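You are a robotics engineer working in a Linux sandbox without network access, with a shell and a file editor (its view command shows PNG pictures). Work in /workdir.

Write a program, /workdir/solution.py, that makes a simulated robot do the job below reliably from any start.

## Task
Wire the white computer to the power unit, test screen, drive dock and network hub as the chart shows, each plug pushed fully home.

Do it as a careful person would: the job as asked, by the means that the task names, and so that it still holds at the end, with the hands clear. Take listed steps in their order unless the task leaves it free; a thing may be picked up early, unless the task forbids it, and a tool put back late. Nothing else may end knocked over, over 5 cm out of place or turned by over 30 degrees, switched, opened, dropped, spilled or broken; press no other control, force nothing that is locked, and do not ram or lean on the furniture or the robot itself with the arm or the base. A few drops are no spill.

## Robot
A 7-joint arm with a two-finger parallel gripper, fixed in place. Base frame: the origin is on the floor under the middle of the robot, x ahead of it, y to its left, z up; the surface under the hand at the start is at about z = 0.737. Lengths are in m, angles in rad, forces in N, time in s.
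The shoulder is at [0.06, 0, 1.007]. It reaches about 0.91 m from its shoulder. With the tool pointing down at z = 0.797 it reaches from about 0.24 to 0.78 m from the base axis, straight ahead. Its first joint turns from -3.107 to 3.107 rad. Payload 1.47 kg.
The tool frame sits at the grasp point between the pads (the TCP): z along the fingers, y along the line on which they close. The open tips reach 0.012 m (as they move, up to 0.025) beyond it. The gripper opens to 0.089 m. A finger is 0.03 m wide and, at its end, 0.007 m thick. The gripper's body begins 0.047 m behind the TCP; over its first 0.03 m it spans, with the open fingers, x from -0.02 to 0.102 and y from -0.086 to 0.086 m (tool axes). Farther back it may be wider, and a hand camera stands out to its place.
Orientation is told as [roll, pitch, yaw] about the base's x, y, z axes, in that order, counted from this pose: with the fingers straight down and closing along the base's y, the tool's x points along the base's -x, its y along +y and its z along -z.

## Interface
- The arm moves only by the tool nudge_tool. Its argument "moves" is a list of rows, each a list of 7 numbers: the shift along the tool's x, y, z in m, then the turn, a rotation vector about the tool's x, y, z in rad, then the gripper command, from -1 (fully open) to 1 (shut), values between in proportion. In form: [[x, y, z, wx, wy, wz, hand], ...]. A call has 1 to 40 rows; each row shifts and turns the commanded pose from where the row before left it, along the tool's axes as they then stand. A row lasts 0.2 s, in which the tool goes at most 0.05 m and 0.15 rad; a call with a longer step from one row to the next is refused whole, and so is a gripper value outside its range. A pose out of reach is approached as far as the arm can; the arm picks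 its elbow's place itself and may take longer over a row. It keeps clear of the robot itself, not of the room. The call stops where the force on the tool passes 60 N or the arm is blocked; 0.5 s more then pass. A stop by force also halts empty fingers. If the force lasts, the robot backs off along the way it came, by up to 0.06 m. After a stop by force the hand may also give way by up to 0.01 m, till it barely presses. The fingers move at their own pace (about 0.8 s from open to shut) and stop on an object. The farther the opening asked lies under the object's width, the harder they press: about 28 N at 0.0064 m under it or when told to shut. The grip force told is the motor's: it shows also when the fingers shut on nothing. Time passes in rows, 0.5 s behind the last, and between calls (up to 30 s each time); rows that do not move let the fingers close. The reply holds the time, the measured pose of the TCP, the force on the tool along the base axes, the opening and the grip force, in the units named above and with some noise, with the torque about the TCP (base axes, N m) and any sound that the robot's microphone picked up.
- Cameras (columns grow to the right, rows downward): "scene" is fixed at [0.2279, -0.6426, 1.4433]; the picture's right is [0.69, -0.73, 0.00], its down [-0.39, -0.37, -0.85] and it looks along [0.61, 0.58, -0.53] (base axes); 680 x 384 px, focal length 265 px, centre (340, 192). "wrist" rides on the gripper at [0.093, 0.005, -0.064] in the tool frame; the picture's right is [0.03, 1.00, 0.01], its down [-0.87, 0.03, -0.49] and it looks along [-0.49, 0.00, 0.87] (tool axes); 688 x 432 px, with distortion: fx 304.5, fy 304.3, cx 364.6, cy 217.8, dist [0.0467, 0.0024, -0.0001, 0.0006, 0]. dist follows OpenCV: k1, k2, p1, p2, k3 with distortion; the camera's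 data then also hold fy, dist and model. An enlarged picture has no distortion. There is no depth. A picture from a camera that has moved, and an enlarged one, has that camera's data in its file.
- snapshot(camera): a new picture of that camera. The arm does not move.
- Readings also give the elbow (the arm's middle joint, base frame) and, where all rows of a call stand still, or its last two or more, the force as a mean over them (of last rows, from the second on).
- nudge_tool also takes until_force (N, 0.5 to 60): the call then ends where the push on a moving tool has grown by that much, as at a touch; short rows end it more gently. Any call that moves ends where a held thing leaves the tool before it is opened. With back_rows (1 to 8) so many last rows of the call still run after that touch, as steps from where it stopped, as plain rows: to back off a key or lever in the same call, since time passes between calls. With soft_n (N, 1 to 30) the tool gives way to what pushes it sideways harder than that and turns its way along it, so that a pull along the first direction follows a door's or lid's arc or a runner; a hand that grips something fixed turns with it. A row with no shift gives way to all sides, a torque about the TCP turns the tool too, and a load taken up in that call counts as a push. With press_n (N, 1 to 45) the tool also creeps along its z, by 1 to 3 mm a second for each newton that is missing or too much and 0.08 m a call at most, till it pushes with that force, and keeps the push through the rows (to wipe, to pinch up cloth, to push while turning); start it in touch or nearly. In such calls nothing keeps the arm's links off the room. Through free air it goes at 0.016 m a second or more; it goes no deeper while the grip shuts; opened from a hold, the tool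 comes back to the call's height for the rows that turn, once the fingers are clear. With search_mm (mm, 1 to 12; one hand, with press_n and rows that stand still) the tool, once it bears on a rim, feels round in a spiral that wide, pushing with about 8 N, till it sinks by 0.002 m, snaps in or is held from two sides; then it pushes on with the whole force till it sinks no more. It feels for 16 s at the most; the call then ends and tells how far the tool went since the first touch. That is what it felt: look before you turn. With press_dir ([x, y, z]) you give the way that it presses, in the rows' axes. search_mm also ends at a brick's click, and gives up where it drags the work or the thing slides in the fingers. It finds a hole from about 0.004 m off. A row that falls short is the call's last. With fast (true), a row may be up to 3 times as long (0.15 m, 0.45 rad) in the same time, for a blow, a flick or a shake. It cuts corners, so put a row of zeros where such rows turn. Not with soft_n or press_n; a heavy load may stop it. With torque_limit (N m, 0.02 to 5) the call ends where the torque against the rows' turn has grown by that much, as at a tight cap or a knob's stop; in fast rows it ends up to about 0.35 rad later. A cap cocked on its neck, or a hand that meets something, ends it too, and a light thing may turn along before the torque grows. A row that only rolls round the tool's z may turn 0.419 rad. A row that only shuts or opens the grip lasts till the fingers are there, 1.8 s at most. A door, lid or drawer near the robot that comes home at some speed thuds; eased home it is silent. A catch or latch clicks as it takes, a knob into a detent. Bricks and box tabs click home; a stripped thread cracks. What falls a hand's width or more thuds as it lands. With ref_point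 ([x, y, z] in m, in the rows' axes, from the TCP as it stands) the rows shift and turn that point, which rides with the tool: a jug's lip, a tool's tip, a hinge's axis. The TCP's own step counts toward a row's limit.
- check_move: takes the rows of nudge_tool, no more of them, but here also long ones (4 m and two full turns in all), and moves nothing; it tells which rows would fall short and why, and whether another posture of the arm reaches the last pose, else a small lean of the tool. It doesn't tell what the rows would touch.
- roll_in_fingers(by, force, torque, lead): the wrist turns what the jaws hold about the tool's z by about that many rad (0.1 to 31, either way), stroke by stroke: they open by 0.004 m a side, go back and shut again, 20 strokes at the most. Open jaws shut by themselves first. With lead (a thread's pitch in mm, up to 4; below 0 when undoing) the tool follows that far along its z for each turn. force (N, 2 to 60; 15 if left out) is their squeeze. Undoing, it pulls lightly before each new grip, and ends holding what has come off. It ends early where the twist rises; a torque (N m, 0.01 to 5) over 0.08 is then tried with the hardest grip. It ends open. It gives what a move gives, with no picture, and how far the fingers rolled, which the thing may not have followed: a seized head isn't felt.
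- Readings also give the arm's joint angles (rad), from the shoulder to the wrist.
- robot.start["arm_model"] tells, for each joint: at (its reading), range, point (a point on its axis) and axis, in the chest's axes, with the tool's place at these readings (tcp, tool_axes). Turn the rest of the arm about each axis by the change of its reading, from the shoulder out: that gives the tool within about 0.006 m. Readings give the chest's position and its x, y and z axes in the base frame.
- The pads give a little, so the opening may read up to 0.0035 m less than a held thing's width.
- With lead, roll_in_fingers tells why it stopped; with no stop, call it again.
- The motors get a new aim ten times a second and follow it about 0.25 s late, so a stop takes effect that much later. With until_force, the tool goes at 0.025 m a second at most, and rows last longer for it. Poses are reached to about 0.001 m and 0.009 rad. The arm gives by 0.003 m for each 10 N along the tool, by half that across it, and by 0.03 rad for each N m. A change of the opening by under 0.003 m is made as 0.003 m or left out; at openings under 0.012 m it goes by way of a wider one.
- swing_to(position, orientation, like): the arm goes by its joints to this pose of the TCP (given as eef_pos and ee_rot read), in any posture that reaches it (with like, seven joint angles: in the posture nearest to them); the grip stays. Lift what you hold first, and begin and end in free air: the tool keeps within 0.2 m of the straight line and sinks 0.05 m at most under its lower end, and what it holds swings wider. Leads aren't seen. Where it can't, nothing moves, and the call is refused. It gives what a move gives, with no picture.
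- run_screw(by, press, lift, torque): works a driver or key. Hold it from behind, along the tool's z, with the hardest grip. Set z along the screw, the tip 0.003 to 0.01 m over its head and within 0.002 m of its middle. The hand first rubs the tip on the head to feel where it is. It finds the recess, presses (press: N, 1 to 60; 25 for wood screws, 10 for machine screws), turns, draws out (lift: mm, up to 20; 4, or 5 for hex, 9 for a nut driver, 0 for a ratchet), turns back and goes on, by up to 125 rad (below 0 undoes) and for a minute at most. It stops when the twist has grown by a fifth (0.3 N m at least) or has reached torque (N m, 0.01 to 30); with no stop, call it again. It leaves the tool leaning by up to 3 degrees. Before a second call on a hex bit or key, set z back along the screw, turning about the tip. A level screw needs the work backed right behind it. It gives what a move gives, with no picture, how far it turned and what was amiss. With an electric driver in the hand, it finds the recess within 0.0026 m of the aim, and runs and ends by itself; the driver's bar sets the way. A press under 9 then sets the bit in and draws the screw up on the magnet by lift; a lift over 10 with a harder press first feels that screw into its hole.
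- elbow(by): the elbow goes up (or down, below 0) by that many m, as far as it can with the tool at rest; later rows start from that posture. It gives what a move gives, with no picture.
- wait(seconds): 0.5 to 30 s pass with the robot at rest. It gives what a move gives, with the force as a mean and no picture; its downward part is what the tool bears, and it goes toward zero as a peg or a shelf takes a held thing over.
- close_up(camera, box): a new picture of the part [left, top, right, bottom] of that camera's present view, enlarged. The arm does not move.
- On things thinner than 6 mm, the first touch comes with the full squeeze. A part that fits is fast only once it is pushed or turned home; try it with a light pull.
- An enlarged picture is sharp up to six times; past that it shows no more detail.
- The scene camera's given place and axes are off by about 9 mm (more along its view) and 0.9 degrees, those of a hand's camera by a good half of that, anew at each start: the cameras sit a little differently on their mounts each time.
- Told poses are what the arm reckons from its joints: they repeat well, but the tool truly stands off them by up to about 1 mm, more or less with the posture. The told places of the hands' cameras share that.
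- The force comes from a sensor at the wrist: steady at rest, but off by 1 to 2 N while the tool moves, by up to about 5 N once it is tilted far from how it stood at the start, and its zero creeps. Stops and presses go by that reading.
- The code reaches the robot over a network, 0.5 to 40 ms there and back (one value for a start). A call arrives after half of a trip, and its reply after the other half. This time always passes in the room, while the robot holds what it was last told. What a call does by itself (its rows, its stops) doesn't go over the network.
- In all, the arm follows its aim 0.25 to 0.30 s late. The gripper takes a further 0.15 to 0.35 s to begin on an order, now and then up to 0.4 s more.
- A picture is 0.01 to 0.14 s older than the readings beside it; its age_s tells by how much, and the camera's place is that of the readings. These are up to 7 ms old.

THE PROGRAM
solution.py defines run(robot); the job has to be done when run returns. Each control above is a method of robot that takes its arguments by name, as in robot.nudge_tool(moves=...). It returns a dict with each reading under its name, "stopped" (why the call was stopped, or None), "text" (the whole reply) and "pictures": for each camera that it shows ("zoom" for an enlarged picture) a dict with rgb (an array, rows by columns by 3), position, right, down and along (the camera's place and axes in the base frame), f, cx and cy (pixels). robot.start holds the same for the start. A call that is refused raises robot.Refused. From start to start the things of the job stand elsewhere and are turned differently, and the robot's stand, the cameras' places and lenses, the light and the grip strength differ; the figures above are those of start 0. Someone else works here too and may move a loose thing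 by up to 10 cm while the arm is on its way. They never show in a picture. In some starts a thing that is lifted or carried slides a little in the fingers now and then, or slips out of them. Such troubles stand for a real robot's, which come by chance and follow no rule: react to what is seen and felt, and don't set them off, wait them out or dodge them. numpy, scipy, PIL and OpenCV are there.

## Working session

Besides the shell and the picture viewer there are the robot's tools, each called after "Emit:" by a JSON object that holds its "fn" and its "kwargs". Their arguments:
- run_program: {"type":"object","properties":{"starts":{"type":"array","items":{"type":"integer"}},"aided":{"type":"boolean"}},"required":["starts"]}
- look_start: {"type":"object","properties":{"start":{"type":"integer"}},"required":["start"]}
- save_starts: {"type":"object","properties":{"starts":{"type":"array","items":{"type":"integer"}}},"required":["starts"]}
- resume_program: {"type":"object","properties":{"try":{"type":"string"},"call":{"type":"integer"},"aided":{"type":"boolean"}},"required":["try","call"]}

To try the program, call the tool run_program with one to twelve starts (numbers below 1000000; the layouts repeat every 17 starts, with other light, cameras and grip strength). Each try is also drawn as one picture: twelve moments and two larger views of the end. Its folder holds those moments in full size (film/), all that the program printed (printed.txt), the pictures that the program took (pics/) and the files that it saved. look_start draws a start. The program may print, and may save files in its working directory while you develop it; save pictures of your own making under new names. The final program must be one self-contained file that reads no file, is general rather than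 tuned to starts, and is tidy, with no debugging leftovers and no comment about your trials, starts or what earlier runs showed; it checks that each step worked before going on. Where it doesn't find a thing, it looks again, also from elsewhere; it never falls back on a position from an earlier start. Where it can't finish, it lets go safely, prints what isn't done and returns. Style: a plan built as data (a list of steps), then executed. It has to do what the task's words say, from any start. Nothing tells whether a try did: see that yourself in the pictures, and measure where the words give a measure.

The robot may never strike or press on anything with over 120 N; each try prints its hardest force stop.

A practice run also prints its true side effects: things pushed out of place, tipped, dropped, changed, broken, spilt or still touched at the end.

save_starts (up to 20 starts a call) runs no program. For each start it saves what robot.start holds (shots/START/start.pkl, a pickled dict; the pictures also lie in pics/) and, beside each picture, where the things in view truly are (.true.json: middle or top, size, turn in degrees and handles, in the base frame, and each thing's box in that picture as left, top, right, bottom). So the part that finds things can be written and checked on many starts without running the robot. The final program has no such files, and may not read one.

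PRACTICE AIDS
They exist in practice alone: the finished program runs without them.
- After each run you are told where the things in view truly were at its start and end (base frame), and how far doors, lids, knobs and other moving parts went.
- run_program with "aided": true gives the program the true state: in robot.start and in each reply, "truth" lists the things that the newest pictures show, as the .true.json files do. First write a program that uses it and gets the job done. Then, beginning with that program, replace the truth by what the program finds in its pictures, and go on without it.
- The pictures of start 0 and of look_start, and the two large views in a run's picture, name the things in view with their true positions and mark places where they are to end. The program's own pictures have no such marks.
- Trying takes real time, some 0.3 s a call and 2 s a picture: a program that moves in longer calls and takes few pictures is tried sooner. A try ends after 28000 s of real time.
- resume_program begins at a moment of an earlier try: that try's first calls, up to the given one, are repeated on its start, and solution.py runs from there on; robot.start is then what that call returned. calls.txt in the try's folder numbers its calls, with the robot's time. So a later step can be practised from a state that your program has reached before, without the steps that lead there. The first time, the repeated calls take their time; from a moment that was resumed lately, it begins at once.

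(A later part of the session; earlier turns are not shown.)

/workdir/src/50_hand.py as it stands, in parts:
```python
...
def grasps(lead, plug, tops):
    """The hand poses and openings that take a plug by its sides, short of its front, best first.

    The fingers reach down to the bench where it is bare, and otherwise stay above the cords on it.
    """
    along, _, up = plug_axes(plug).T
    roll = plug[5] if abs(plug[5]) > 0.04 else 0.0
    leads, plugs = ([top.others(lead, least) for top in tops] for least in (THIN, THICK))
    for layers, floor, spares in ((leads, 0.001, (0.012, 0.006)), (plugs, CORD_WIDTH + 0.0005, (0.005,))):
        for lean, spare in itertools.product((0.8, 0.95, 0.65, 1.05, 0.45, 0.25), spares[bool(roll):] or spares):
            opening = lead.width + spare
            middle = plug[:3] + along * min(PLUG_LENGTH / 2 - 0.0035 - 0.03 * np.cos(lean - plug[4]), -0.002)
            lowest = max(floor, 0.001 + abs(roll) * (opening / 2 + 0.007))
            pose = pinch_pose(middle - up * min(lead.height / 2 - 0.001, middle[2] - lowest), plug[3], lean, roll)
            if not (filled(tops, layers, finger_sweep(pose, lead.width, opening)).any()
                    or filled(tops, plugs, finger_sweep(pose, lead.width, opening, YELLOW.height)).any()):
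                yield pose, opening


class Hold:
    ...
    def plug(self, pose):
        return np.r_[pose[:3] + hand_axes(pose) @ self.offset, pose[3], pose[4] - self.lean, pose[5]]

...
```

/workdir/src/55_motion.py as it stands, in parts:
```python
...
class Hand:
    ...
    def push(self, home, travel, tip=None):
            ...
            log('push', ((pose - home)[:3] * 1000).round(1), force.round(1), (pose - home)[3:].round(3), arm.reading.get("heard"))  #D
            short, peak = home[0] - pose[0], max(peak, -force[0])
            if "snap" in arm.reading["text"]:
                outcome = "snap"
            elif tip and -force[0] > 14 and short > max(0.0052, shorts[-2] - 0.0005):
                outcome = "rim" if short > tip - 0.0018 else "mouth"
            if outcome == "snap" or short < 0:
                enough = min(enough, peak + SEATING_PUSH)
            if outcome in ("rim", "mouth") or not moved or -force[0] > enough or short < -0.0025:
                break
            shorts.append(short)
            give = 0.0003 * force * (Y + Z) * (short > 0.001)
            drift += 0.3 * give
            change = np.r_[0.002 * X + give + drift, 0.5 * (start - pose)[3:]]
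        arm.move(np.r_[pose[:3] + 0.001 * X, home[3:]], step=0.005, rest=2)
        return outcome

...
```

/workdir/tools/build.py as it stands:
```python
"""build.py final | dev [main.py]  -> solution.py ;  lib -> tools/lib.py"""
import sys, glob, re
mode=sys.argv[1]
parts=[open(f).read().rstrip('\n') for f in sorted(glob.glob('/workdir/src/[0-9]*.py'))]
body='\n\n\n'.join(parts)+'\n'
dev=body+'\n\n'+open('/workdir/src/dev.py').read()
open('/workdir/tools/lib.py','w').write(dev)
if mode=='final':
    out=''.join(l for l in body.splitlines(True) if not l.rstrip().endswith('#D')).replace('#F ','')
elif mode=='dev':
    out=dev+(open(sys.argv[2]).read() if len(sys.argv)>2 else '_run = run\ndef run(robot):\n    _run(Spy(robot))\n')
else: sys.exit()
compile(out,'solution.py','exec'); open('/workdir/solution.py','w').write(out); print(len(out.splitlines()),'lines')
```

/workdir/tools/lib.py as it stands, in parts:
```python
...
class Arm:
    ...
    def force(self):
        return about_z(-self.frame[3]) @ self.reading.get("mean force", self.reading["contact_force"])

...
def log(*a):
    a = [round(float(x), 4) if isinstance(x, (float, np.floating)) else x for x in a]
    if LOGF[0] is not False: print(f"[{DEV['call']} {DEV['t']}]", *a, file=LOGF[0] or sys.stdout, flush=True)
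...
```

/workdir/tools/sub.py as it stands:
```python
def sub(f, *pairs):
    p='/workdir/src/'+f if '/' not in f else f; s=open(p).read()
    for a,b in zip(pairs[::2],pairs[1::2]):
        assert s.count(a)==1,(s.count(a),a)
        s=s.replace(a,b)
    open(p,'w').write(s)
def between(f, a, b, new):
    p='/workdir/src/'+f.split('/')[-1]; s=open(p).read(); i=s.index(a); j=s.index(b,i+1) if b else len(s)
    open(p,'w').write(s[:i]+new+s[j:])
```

View /workdir/view/m.png

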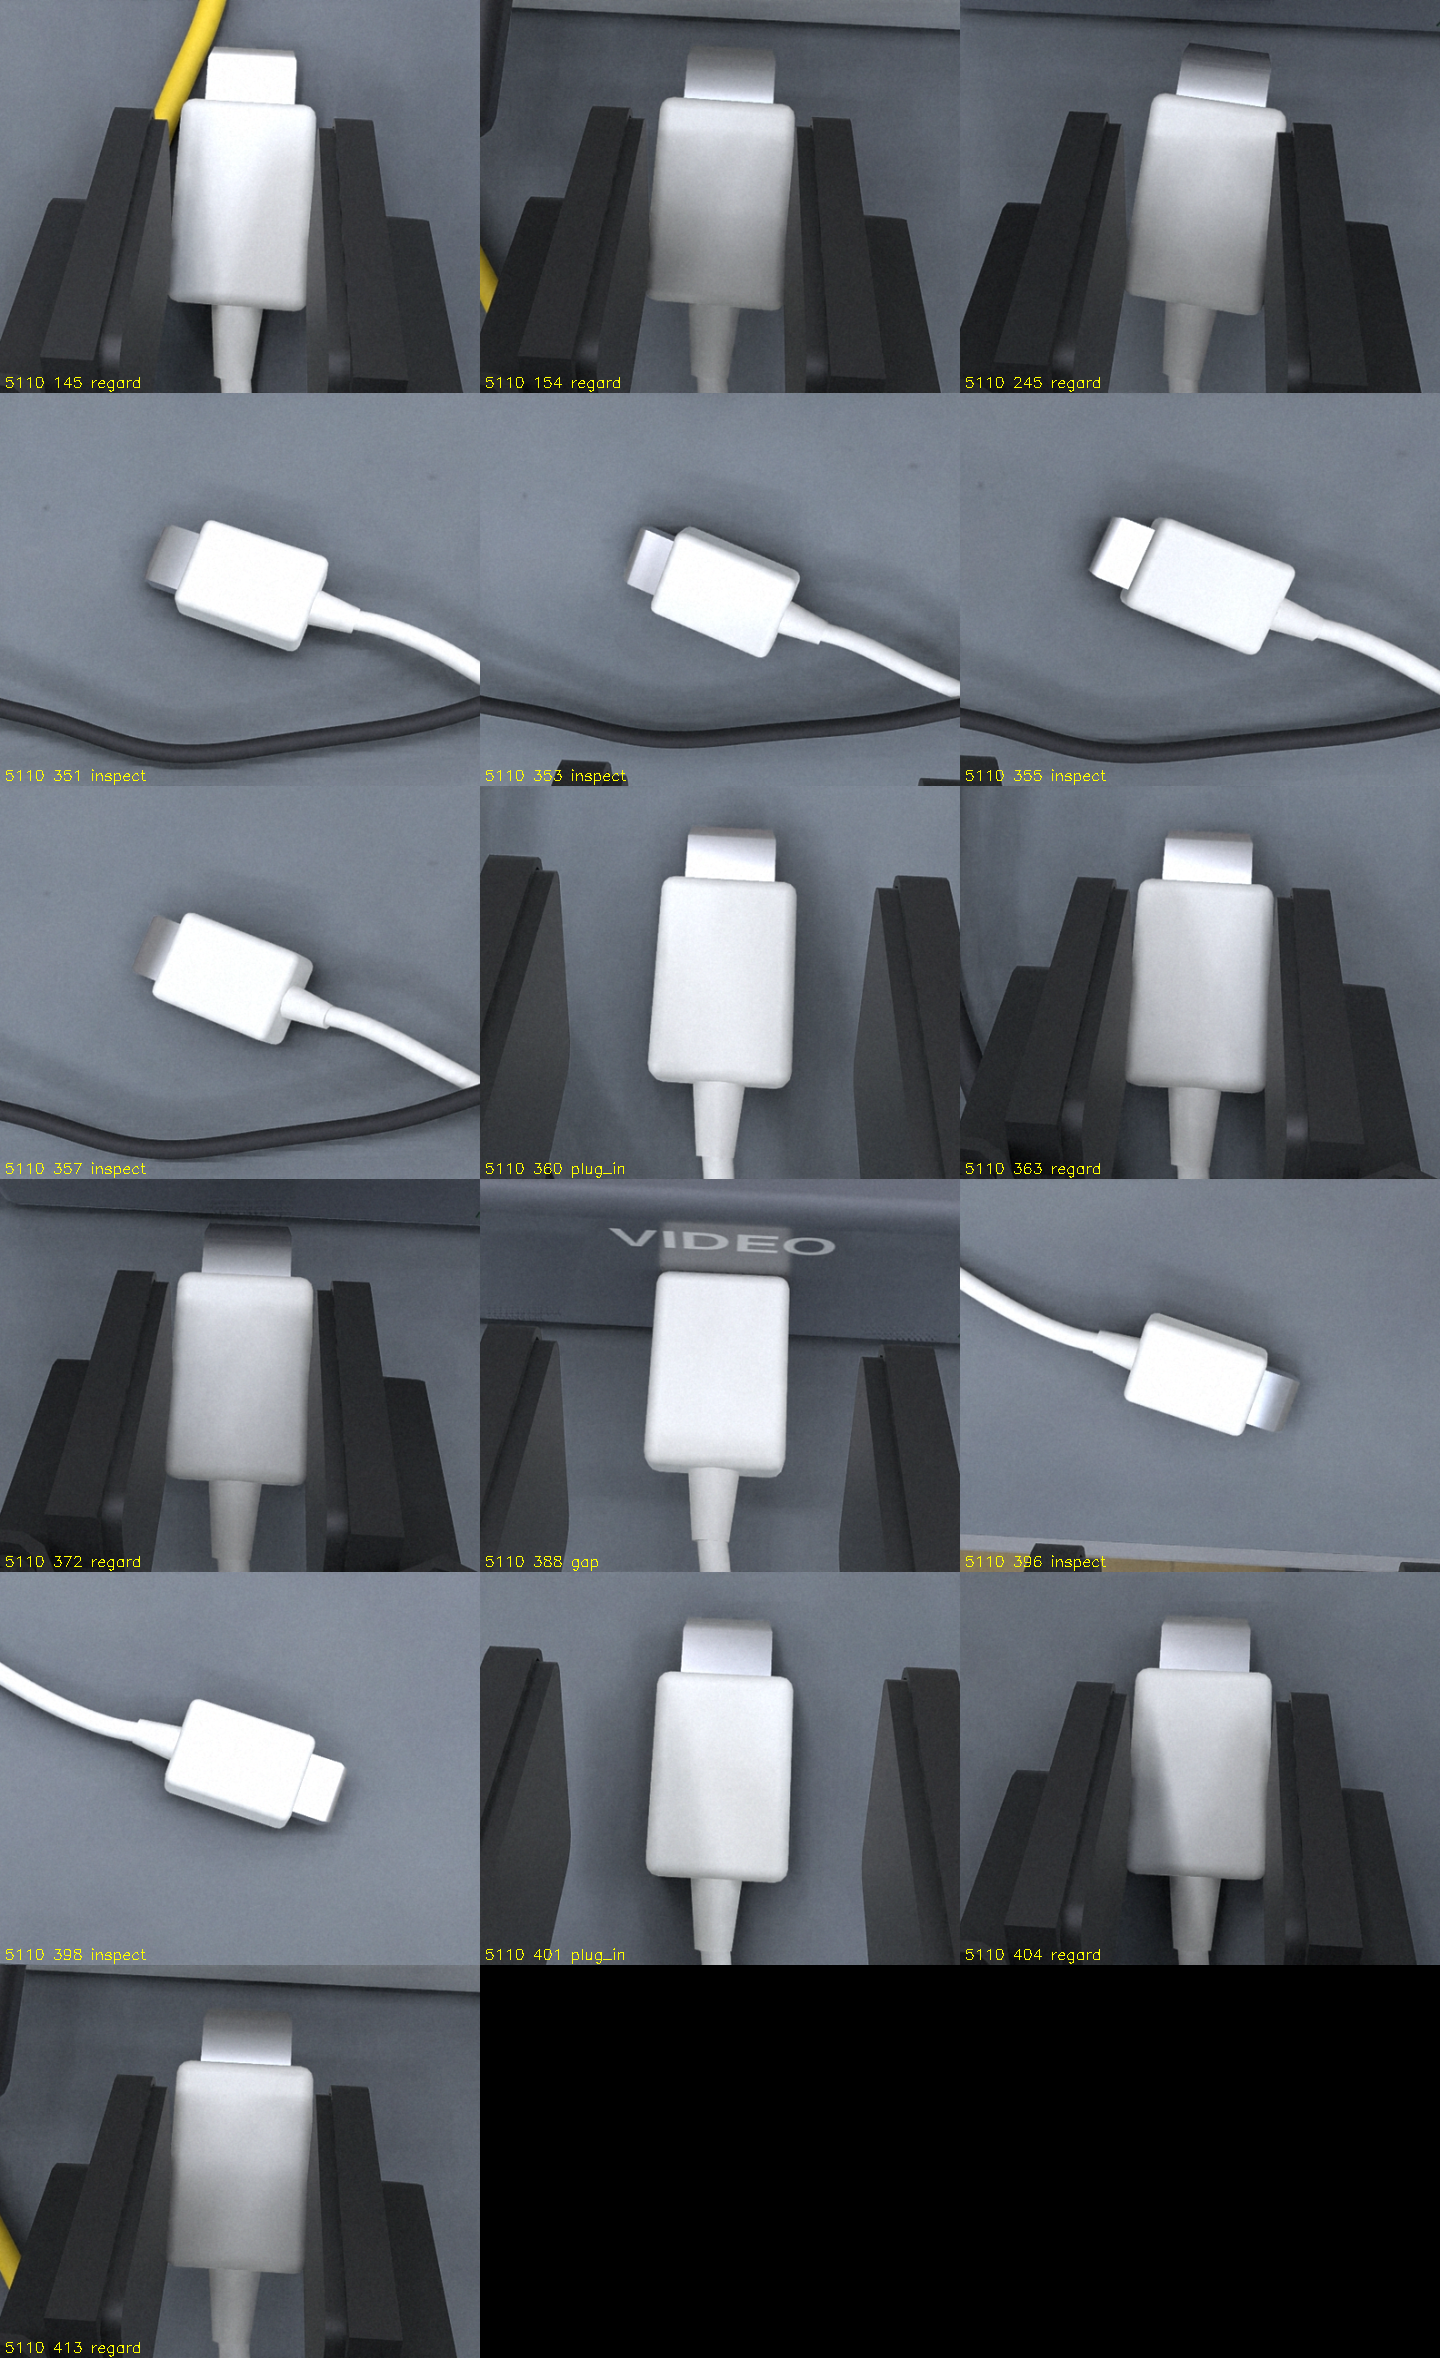

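```bash
cd /workdir && python3 - <<'E'
import glob,re,numpy as np
R=[];P=[]
for f in sorted(glob.glob('runs/02[89]*/log.txt')+glob.glob('runs/035*/log.txt')+glob.glob('runs/040*/log.txt')):
    lat=ax=0
    for l in open(f):
        t=l.split('] ',1)[-1]
        if t.startswith('push'):
            F=np.array(re.findall(r'\[([^\]]*)\]',t)[1].split(),float); lat=max(lat,np.hypot(*F[1:])); ax=max(ax,-F[0])
        elif t.startswith('*pressed'): P.append([float(t.split()[1])*1000,round(ax),round(lat)]); lat=ax=0; want=1
        elif t.startswith('gap'):
            if P and len(P[-1])==3: P[-1].append(-float(re.search(r'\[ *(\S+)',t).group(1)))
            if ax: R.append((ax,lat))
            lat=ax=0
print(len(R),np.percentile(R,[50,90,99,100],axis=0).round().T); print(*[tuple(round(float(x),1) for x in p) for p in P])
E
```

```text
385 [[19. 29. 32. 47.]
 [ 3.  4.  6.  7.]]
(0.5, 0.0, 0.0, 0.1) (0.5, 31.0, 12.0, 0.0) (5.7, 1.0, 0.0, 5.7) (0.5, 9.0, 1.0, -0.6) (0.5, 30.0, 7.0, 0.6) (0.7, 33.0, 11.0, 0.1) (0.5, 29.0, 7.0, 0.2) (0.5, 33.0, 11.0, 0.3) (0.9, 33.0, 8.0, 0.0) (0.5, 32.0, 14.0, 0.1) (0.6, 32.0, 12.0, 0.1) (1.2, 33.0, 6.0, 0.3) (0.6, 33.0, 6.0, 0.6) (1.1, 54.0, 25.0, 1.0) (0.8, 51.0, 27.0, 0.5) (3.4, 31.0, 5.0, -0.4) (0.5, 31.0, 9.0, 0.7)
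```

```bash
cd /workdir && tools/py - <<'E'
from sub import *
sub('src/55_motion.py','''            if outcome in ("rim", "mouth") or not moved or -force[0] > enough or short < -0.0025:
                break
''','''            strained = -force[0] > enough or np.hypot(*force[1:]) > 15
            if outcome in ("rim", "mouth") or strained or not moved or short < -0.0025:
                break
''')
sub('src/50_hand.py','abs(plug[5]) > 0.04 else','abs(plug[5]) > 0.1 else')
E
python3 tools/build.py dev
```

```text
1542 lines
```

Emit:
{"fn": "run_program", "kwargs": {"starts": [6802,6803,6807,6810,6801,6808,6804,6815,6811,6816]}}

```text
start 6802: the program ran to its end; ended at 619 s after 439 calls; force stops 0; side effects: none; picture: runs/041_start6802/film.png
truly, at the start (base frame, m): black lead middle [0.405, 0.328, 0.739]; black plug middle [0.378, 0.52, 0.741], turned -14.0 degrees; black plug middle [0.486, 0.152, 0.741], turned -138.0 degrees; yellow lead middle [0.383, 0.192, 0.739]; yellow plug middle [0.448, 0.374, 0.748], turned -27.0 degrees; yellow plug middle [0.363, -0.002, 0.742], turned -178.0 degrees; white lead middle [0.457, 0.5, 0.738]; white plug middle [0.543, 0.606, 0.741], turned -69.0 degrees; white plug middle [0.477, 0.352, 0.741], turned -142.0 degrees; blue lead middle [0.527, 0.151, 0.738]; blue plug middle [0.553, 0.306, 0.74], turned 0.0 degrees; blue plug middle [0.462, 0.01, 0.74], turned 144.0 degrees
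truly, at the end (base frame, m): black lead middle [0.512, 0.457, 0.756]; black plug middle [0.604, 0.572, 0.771], turned -92.0 degrees; black plug middle [0.597, 0.344, 0.771], turned -92.0 degrees; yellow lead middle [0.497, 0.062, 0.759]; yellow plug middle [0.593, 0.16, 0.772], turned -92.0 degrees; yellow plug middle [0.586, -0.053, 0.771], turned -92.0 degrees; white lead middle [0.518, 0.391, 0.763]; white plug middle [0.6, 0.452, 0.771], turned -93.0 degrees; white plug middle [0.595, 0.3, 0.772], turned -92.0 degrees; blue lead middle [0.51, 0.149, 0.761]; blue plug middle [0.592, 0.206, 0.772], turned -92.0 degrees; blue plug middle [0.588, 0.07, 0.771], turned -92.0 degrees
All eight plugs are home.

start 6803: the program ran to its end; ended at 973 s after 776 calls; force stops 0; side effects: none; picture: runs/041_start6803/film.png
truly, at the start (base frame, m): black lead middle [0.551, 0.27, 0.739]; black plug middle [0.464, 0.44, 0.742], turned 54.0 degrees; black plug middle [0.552, 0.08, 0.742], turned 163.0 degrees; yellow lead middle [0.5, 0.177, 0.739]; yellow plug middle [0.464, 0.362, 0.742], turned 30.0 degrees; yellow plug middle [0.441, 0.003, 0.742], turned 144.0 degrees; white lead middle [0.515, 0.428, 0.74]; white plug middle [0.496, 0.59, 0.741], turned 13.0 degrees; white plug middle [0.529, 0.265, 0.742], turned -177.0 degrees; blue lead middle [0.608, 0.142, 0.739]; blue plug middle [0.586, 0.3, 0.741], turned 11.0 degrees; blue plug middle [0.604, -0.016, 0.741], turned 173.0 degrees
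truly, at the end (base frame, m): black lead middle [0.552, 0.453, 0.753]; black plug middle [0.647, 0.559, 0.772], turned -93.0 degrees; black plug middle [0.635, 0.331, 0.772], turned -93.0 degrees; yellow lead middle [0.495, 0.059, 0.748]; yellow plug middle [0.458, 0.245, 0.742], turned 6.0 degrees; yellow plug middle [0.616, -0.065, 0.772], turned -93.0 degrees; white lead middle [0.534, 0.619, 0.739]; white plug middle [0.512, 0.778, 0.741], turned 18.0 degrees; white plug middle [0.504, 0.467, 0.744], turned 151.0 degrees; blue lead middle [0.525, 0.123, 0.746]; blue plug middle [0.505, 0.271, 0.741], turned 1.0 degrees; blue plug middle [0.62, 0.057, 0.771], turned -91.0 degrees
Not done: plug in the white video lead; plug in the blue USB lead; plug in the yellow network lead

start 6807: the program ran to its end; ended at 664 s after 469 calls; force stops 0; side effects: none; picture: runs/041_start6807/film.png
truly, at the start (base frame, m): black lead middle [0.467, 0.378, 0.75]; black plug middle [0.406, 0.563, 0.753], turned 34.0 degrees; black plug middle [0.454, 0.183, 0.753], turned 169.0 degrees; yellow lead middle [0.554, 0.206, 0.752]; yellow plug middle [0.607, 0.388, 0.753], turned 4.0 degrees; yellow plug middle [0.431, 0.063, 0.753], turned 140.0 degrees; white lead middle [0.549, 0.33, 0.75]; white plug middle [0.494, 0.485, 0.752], turned 20.0 degrees; white plug middle [0.606, 0.176, 0.752], turned -160.0 degrees; blue lead middle [0.593, 0.136, 0.75]; blue plug middle [0.586, 0.295, 0.753], turned -2.0 degrees; blue plug middle [0.611, -0.022, 0.752], turned -173.0 degrees
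truly, at the end (base frame, m): black lead middle [0.534, 0.425, 0.764]; black plug middle [0.614, 0.541, 0.783], turned -85.0 degrees; black plug middle [0.634, 0.314, 0.783], turned -85.0 degrees; yellow lead middle [0.57, 0.027, 0.767]; yellow plug middle [0.651, 0.131, 0.783], turned -85.0 degrees; yellow plug middle [0.67, -0.081, 0.783], turned -85.0 degrees; white lead middle [0.553, 0.331, 0.768]; white plug middle [0.624, 0.421, 0.783], turned -85.0 degrees; white plug middle [0.637, 0.27, 0.783], turned -84.0 degrees; blue lead middle [0.57, 0.108, 0.769]; blue plug middle [0.645, 0.176, 0.783], turned -85.0 degrees; blue plug middle [0.657, 0.041, 0.783], turned -85.0 degrees
All eight plugs are home.

start 6810: the program ran to its end; ended at 574 s after 426 calls; force stops 1, the hardest at 60 N; side effects: none; picture: runs/041_start6810/film.png
truly, at the start (base frame, m): black lead middle [0.421, 0.417, 0.736]; black plug middle [0.369, 0.605, 0.739], turned 16.0 degrees; black plug middle [0.411, 0.23, 0.739], turned 157.0 degrees; yellow lead middle [0.489, 0.262, 0.736]; yellow plug middle [0.592, 0.41, 0.739], turned -61.0 degrees; yellow plug middle [0.427, 0.079, 0.739], turned 157.0 degrees; white lead middle [0.47, 0.379, 0.736]; white plug middle [0.482, 0.544, 0.738], turned -1.0 degrees; white plug middle [0.462, 0.214, 0.738], turned -178.0 degrees; blue lead middle [0.494, 0.106, 0.736]; blue plug middle [0.563, 0.245, 0.738], turned -23.0 degrees; blue plug middle [0.507, -0.019, 0.738], turned -118.0 degrees; wiring chart middle [0.842, 0.131, 0.856], turned -98.0 degrees; blue circuit board middle [0.627, -0.228, 0.754], turned -102.0 degrees; rib rest middle [0.626, -0.231, 0.738], turned -102.0 degrees
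truly, at the end (base frame, m): black lead middle [0.508, 0.496, 0.751]; black plug middle [0.6, 0.602, 0.769], turned -91.0 degrees; black plug middle [0.594, 0.375, 0.768], turned -92.0 degrees; yellow lead middle [0.496, 0.093, 0.754]; yellow plug middle [0.591, 0.19, 0.769], turned -91.0 degrees; yellow plug middle [0.585, -0.022, 0.768], turned -92.0 degrees; white lead middle [0.512, 0.415, 0.759]; white plug middle [0.597, 0.482, 0.769], turned -91.0 degrees; white plug middle [0.593, 0.331, 0.769], turned -92.0 degrees; blue lead middle [0.51, 0.177, 0.757]; blue plug middle [0.59, 0.237, 0.769], turned -92.0 degrees; blue plug middle [0.586, 0.1, 0.769], turned -91.0 degrees
All eight plugs are home.

start 6801: the program ran to its end; ended at 591 s after 421 calls; force stops 0; side effects: none; picture: runs/041_start6801/film.png
truly, at the start (base frame, m): black lead middle [0.403, 0.249, 0.739]; black plug middle [0.456, 0.064, 0.742], turned -159.0 degrees; yellow lead middle [0.495, 0.18, 0.739]; yellow plug middle [0.472, 0.371, 0.742], turned 29.0 degrees; yellow plug middle [0.505, -0.016, 0.742], turned -174.0 degrees; white lead middle [0.534, 0.331, 0.74]; white plug middle [0.519, 0.492, 0.741], turned 22.0 degrees; white plug middle [0.522, 0.167, 0.742], turned 173.0 degrees; blue lead middle [0.547, 0.154, 0.739]; blue plug middle [0.511, 0.309, 0.741], turned 14.0 degrees; blue plug middle [0.574, -0.003, 0.741], turned -172.0 degrees; cream top shell middle [0.592, -0.306, 0.741], turned -111.0 degrees; blue circuit board middle [0.706, -0.184, 0.756], turned -119.0 degrees; rib rest middle [0.704, -0.187, 0.741], turned -119.0 degrees
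truly, at the end (base frame, m): black lead middle [0.438, 0.505, 0.754]; black plug middle [0.5, 0.625, 0.772], turned -77.0 degrees; black plug middle [0.551, 0.403, 0.772], turned -77.0 degrees; yellow lead middle [0.527, 0.107, 0.757]; yellow plug middle [0.594, 0.224, 0.772], turned -77.0 degrees; yellow plug middle [0.641, 0.017, 0.772], turned -77.0 degrees; white lead middle [0.464, 0.423, 0.755]; white plug middle [0.526, 0.508, 0.771], turned -77.0 degrees; white plug middle [0.56, 0.36, 0.772], turned -77.0 degrees; blue lead middle [0.521, 0.184, 0.76]; blue plug middle [0.582, 0.268, 0.771], turned -77.0 degrees; blue plug middle [0.612, 0.136, 0.771], turned -78.0 degrees
All eight plugs are home.

start 6808: the program ran to its end; ended at 763 s after 498 calls; force stops 0; side effects: none; picture: runs/041_start6808/film.png
truly, at the start (base frame, m): black lead middle [0.52, 0.288, 0.75]; black plug middle [0.579, 0.437, 0.753], turned -60.0 degrees; black plug middle [0.514, 0.101, 0.753], turned 167.0 degrees; yellow lead middle [0.338, 0.228, 0.737]; yellow plug middle [0.416, 0.359, 0.756], turned -76.0 degrees; yellow plug middle [0.391, 0.054, 0.754], turned -146.0 degrees; white lead middle [0.469, 0.392, 0.75]; white plug middle [0.531, 0.514, 0.753], turned -53.0 degrees; white plug middle [0.516, 0.247, 0.753], turned -149.0 degrees; blue lead middle [0.597, 0.086, 0.75]; blue plug middle [0.588, 0.243, 0.752], turned 6.0 degrees; blue plug middle [0.558, -0.061, 0.752], turned 148.0 degrees
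truly, at the end (base frame, m): black lead middle [0.551, 0.456, 0.766]; black plug middle [0.647, 0.555, 0.783], turned -94.0 degrees; black plug middle [0.629, 0.328, 0.783], turned -94.0 degrees; yellow lead middle [0.517, 0.051, 0.769]; yellow plug middle [0.617, 0.144, 0.783], turned -94.0 degrees; yellow plug middle [0.6, -0.068, 0.783], turned -95.0 degrees; white lead middle [0.55, 0.373, 0.773]; white plug middle [0.638, 0.435, 0.783], turned -94.0 degrees; white plug middle [0.626, 0.284, 0.783], turned -95.0 degrees; blue lead middle [0.533, 0.135, 0.771]; blue plug middle [0.618, 0.19, 0.783], turned -95.0 degrees; blue plug middle [0.608, 0.054, 0.783], turned -94.0 degrees
All eight plugs are home.

start 6804: the program ran to its end; ended at 693 s after 471 calls; force stops 0; side effects: none; picture: runs/041_start6804/film.png
truly, at the start (base frame, m): black lead middle [0.34, 0.31, 0.732]; black plug middle [0.412, 0.462, 0.737], turned -67.0 degrees; black plug middle [0.367, 0.119, 0.737], turned -164.0 degrees; yellow lead middle [0.332, -0.036, 0.728]; yellow plug middle [0.408, 0.124, 0.738], turned -47.0 degrees; yellow plug middle [0.38, -0.208, 0.738], turned -132.0 degrees; white lead middle [0.439, 0.148, 0.734]; white plug middle [0.42, 0.311, 0.737], turned 11.0 degrees; white plug middle [0.449, -0.016, 0.737], turned -177.0 degrees; blue lead middle [0.525, 0.087, 0.734]; blue plug middle [0.513, 0.242, 0.736], turned 21.0 degrees; blue plug middle [0.525, -0.067, 0.736], turned 157.0 degrees
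truly, at the end (base frame, m): black lead middle [0.511, 0.346, 0.75]; black plug middle [0.602, 0.454, 0.767], turned -91.0 degrees; black plug middle [0.6, 0.226, 0.767], turned -91.0 degrees; yellow lead middle [0.508, -0.055, 0.749]; yellow plug middle [0.599, 0.042, 0.766], turned -91.0 degrees; yellow plug middle [0.597, -0.171, 0.767], turned -91.0 degrees; white lead middle [0.518, 0.267, 0.757]; white plug middle [0.6, 0.334, 0.767], turned -91.0 degrees; white plug middle [0.599, 0.182, 0.767], turned -91.0 degrees; blue lead middle [0.517, 0.023, 0.751]; blue plug middle [0.598, 0.088, 0.767], turned -90.0 degrees; blue plug middle [0.597, -0.048, 0.767], turned -91.0 degrees
All eight plugs are home.

start 6815: the program ran to its end; ended at 581 s after 423 calls; force stops 0; side effects: none; picture: runs/041_start6815/film.png
truly, at the start (base frame, m): black lead middle [0.497, 0.227, 0.747]; black plug middle [0.529, 0.415, 0.75], turned -29.0 degrees; black plug middle [0.507, 0.03, 0.75], turned 177.0 degrees; yellow lead middle [0.428, -0.001, 0.747]; yellow plug middle [0.465, 0.188, 0.75], turned -18.0 degrees; yellow plug middle [0.46, -0.188, 0.75], turned -145.0 degrees; white lead middle [0.584, 0.137, 0.747]; white plug middle [0.565, 0.299, 0.749], turned 16.0 degrees; white plug middle [0.594, -0.028, 0.749], turned -176.0 degrees; blue lead middle [0.56, -0.026, 0.747]; blue plug middle [0.563, 0.134, 0.749], turned -1.0 degrees; blue plug middle [0.557, -0.185, 0.749], turned 179.0 degrees; contact cleaner can middle [0.489, -0.373, 0.831], turned -56.0 degrees
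truly, at the end (base frame, m): black lead middle [0.556, 0.347, 0.763]; black plug middle [0.646, 0.456, 0.78], turned -90.0 degrees; black plug middle [0.646, 0.228, 0.78], turned -90.0 degrees; yellow lead middle [0.556, -0.055, 0.765]; yellow plug middle [0.647, 0.044, 0.779], turned -90.0 degrees; yellow plug middle [0.647, -0.169, 0.78], turned -91.0 degrees; white lead middle [0.565, 0.265, 0.763]; white plug middle [0.646, 0.336, 0.78], turned -90.0 degrees; white plug middle [0.645, 0.184, 0.78], turned -90.0 degrees; blue lead middle [0.564, 0.028, 0.767]; blue plug middle [0.645, 0.09, 0.78], turned -90.0 degrees; blue plug middle [0.645, -0.046, 0.779], turned -90.0 degrees
All eight plugs are home.

start 6811: the program ran to its end; ended at 568 s after 405 calls; force stops 0; side effects: none; picture: runs/041_start6811/film.png
truly, at the start (base frame, m): black lead middle [0.433, 0.282, 0.748]; black plug middle [0.403, 0.479, 0.751], turned 9.0 degrees; black plug middle [0.464, 0.084, 0.751], turned -171.0 degrees; yellow lead middle [0.418, 0.159, 0.748]; yellow plug middle [0.385, 0.349, 0.751], turned 20.0 degrees; yellow plug middle [0.377, -0.024, 0.751], turned 154.0 degrees; white lead middle [0.54, 0.287, 0.748]; white plug middle [0.507, 0.447, 0.75], turned 7.0 degrees; white plug middle [0.534, 0.129, 0.75], turned 163.0 degrees; blue lead middle [0.52, 0.044, 0.747]; blue plug middle [0.493, 0.194, 0.75], turned 22.0 degrees; blue plug middle [0.455, -0.08, 0.75], turned 128.0 degrees
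truly, at the end (base frame, m): black lead middle [0.479, 0.374, 0.765]; black plug middle [0.569, 0.483, 0.78], turned -89.0 degrees; black plug middle [0.57, 0.256, 0.78], turned -91.0 degrees; yellow lead middle [0.482, -0.029, 0.767]; yellow plug middle [0.574, 0.071, 0.781], turned -90.0 degrees; yellow plug middle [0.575, -0.141, 0.78], turned -91.0 degrees; white lead middle [0.488, 0.29, 0.766]; white plug middle [0.57, 0.363, 0.78], turned -90.0 degrees; white plug middle [0.571, 0.211, 0.781], turned -89.0 degrees; blue lead middle [0.491, 0.055, 0.769]; blue plug middle [0.571, 0.117, 0.781], turned -90.0 degrees; blue plug middle [0.572, -0.019, 0.78], turned -90.0 degrees
All eight plugs are home.

start 6816: the program ran to its end; ended at 631 s after 449 calls; force stops 0; side effects: none; picture: runs/041_start6816/film.png
truly, at the start (base frame, m): black lead middle [0.414, 0.358, 0.74]; black plug middle [0.28, 0.494, 0.741], turned 58.0 degrees; black plug middle [0.445, 0.182, 0.742], turned 165.0 degrees; yellow lead middle [0.455, 0.194, 0.739]; yellow plug middle [0.489, 0.377, 0.742], turned -6.0 degrees; yellow plug middle [0.436, 0.001, 0.742], turned 175.0 degrees; white lead middle [0.5, 0.39, 0.738]; white plug middle [0.48, 0.554, 0.741], turned 11.0 degrees; white plug middle [0.494, 0.228, 0.741], turned 172.0 degrees; blue lead middle [0.576, 0.141, 0.738]; blue plug middle [0.563, 0.299, 0.74], turned 1.0 degrees; blue plug middle [0.602, -0.016, 0.74], turned -170.0 degrees
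truly, at the end (base frame, m): black lead middle [0.42, 0.5, 0.756]; black plug middle [0.479, 0.628, 0.771], turned -74.0 degrees; black plug middle [0.538, 0.408, 0.771], turned -75.0 degrees; yellow lead middle [0.526, 0.119, 0.759]; yellow plug middle [0.587, 0.231, 0.772], turned -75.0 degrees; yellow plug middle [0.642, 0.026, 0.771], turned -76.0 degrees; white lead middle [0.449, 0.426, 0.757]; white plug middle [0.51, 0.513, 0.771], turned -75.0 degrees; white plug middle [0.549, 0.366, 0.771], turned -75.0 degrees; blue lead middle [0.511, 0.195, 0.759]; blue plug middle [0.573, 0.275, 0.771], turned -76.0 degrees; blue plug middle [0.608, 0.143, 0.771], turned -75.0 degrees
All eight plugs are home.
```

```bash
cd /workdir && python3 tools/summ.py runs/041_* | cut -c1-500
```

```text
041_start6801: ok; ok; @114 no grasp; @119 high ; ok; ok; ok; @244 covered; @245 drag blu 19 [-.11 -.15] [ .01 -.05]; ok; ok; ok; @409 pressed .0009
041_start6802: ok; ok(34N/19); ok; ok; ok; ok; ok; ok
041_start6803: @61 no grasp; @63 rake bla [-.19 .19 2.56] [.01 .05] [.99 .03]; @86 !!black the fingers closed on nothing; ok; ok; @177 !!white the lead cannot be got at; @181 !!white the lead cannot be got at; @186 !!white the lead cannot be got at; @190 !!white the lead cannot be got at; @194 !!white the lead cannot be got at; @198 !!white the lead cannot be got at; @202 !!white the lead cannot be got at; @207 !!white the lead cannot be got at; @211 !!white the lead cannot be got at; @215 !!whi
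041_start6804: ok; ok; ok; @161 no grasp; @163 slide whi [-.18 -.03 -1.75] [.03 .01] [1.25 .03]; @167 rub caught; @184 no grasp; @186 slide whi [-.18 -.03 -1.67] [.03 .02] [-1.5 .03]; ok; ok; @291 no grasp; @293 slide blu [-.18 .02 1.9 ] [ .03 -.02] [-1.25 .03]; ok; @376 mouth 14.9; ok(41N/22); ok
041_start6807: ok; ok; @119 covered; @124 high ; ok; @165 high ; ok; ok; @249 covered; @250 drag blu 4 [-.11 .02] [-.02 -.07]; ok; ok; @366 high -.31; @394 stuck 14.7; @398 LOST computer NET inf; @398 !!yellow the plug is not home 19N/12; ok
041_start6808: ok; @85 no grasp; @87 rake bla [-.09 . -1.22] [-.08 . ] [.35 .3 ]; @106 high ; ok; @157 covered; ok; @205 covered; @206 drag whi 5 [-.16 .2 ] [-.03 -.06]; ok; @266 no grasp; @270 no grasp; @272 rake blu [-.06 -.3 -2.05] [-.05 .04] [-.48 .3 ]; ok; @330 covered; @331 drag blu 3 [-.08 .01] [-.05 -.05]; ok; ok; ok
041_start6810: ok; ok; @120 covered; @125 high ; ok; @170 covered; @171 drag whi 5 [-.16 .19] [-.04 -.06]; ok; ok; ok; @350 STOP push:row 3: the force on the tool passed its limit at; ok; ok
041_start6811: ok; @78 high ; ok; ok; @158 high ; ok; ok; @234 covered; @235 drag blu 4 [-.12 . ] [-.03 -.06]; @239 STOP draw_out:row 6: force; @258 high ; ok; ok; ok
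041_start6815: ok; @79 no grasp; @81 rake bla [-.18 .02 -1.55] [ .03 -.01] [.02 .03]; @95 high ; ok; ok; ok; ok; ok; ok; ok
041_start6816: ok; ok; @128 no grasp; ok; ok; @219 no grasp; @223 no grasp; @225 rake blu [-.06 -.33 -1.65] [-.04 .03] [-.08 .3 ]; ok; @282 covered; @283 drag blu 5 [-.12 -.02] [-.05 -.05]; @305 high ; ok; ok; ok
```

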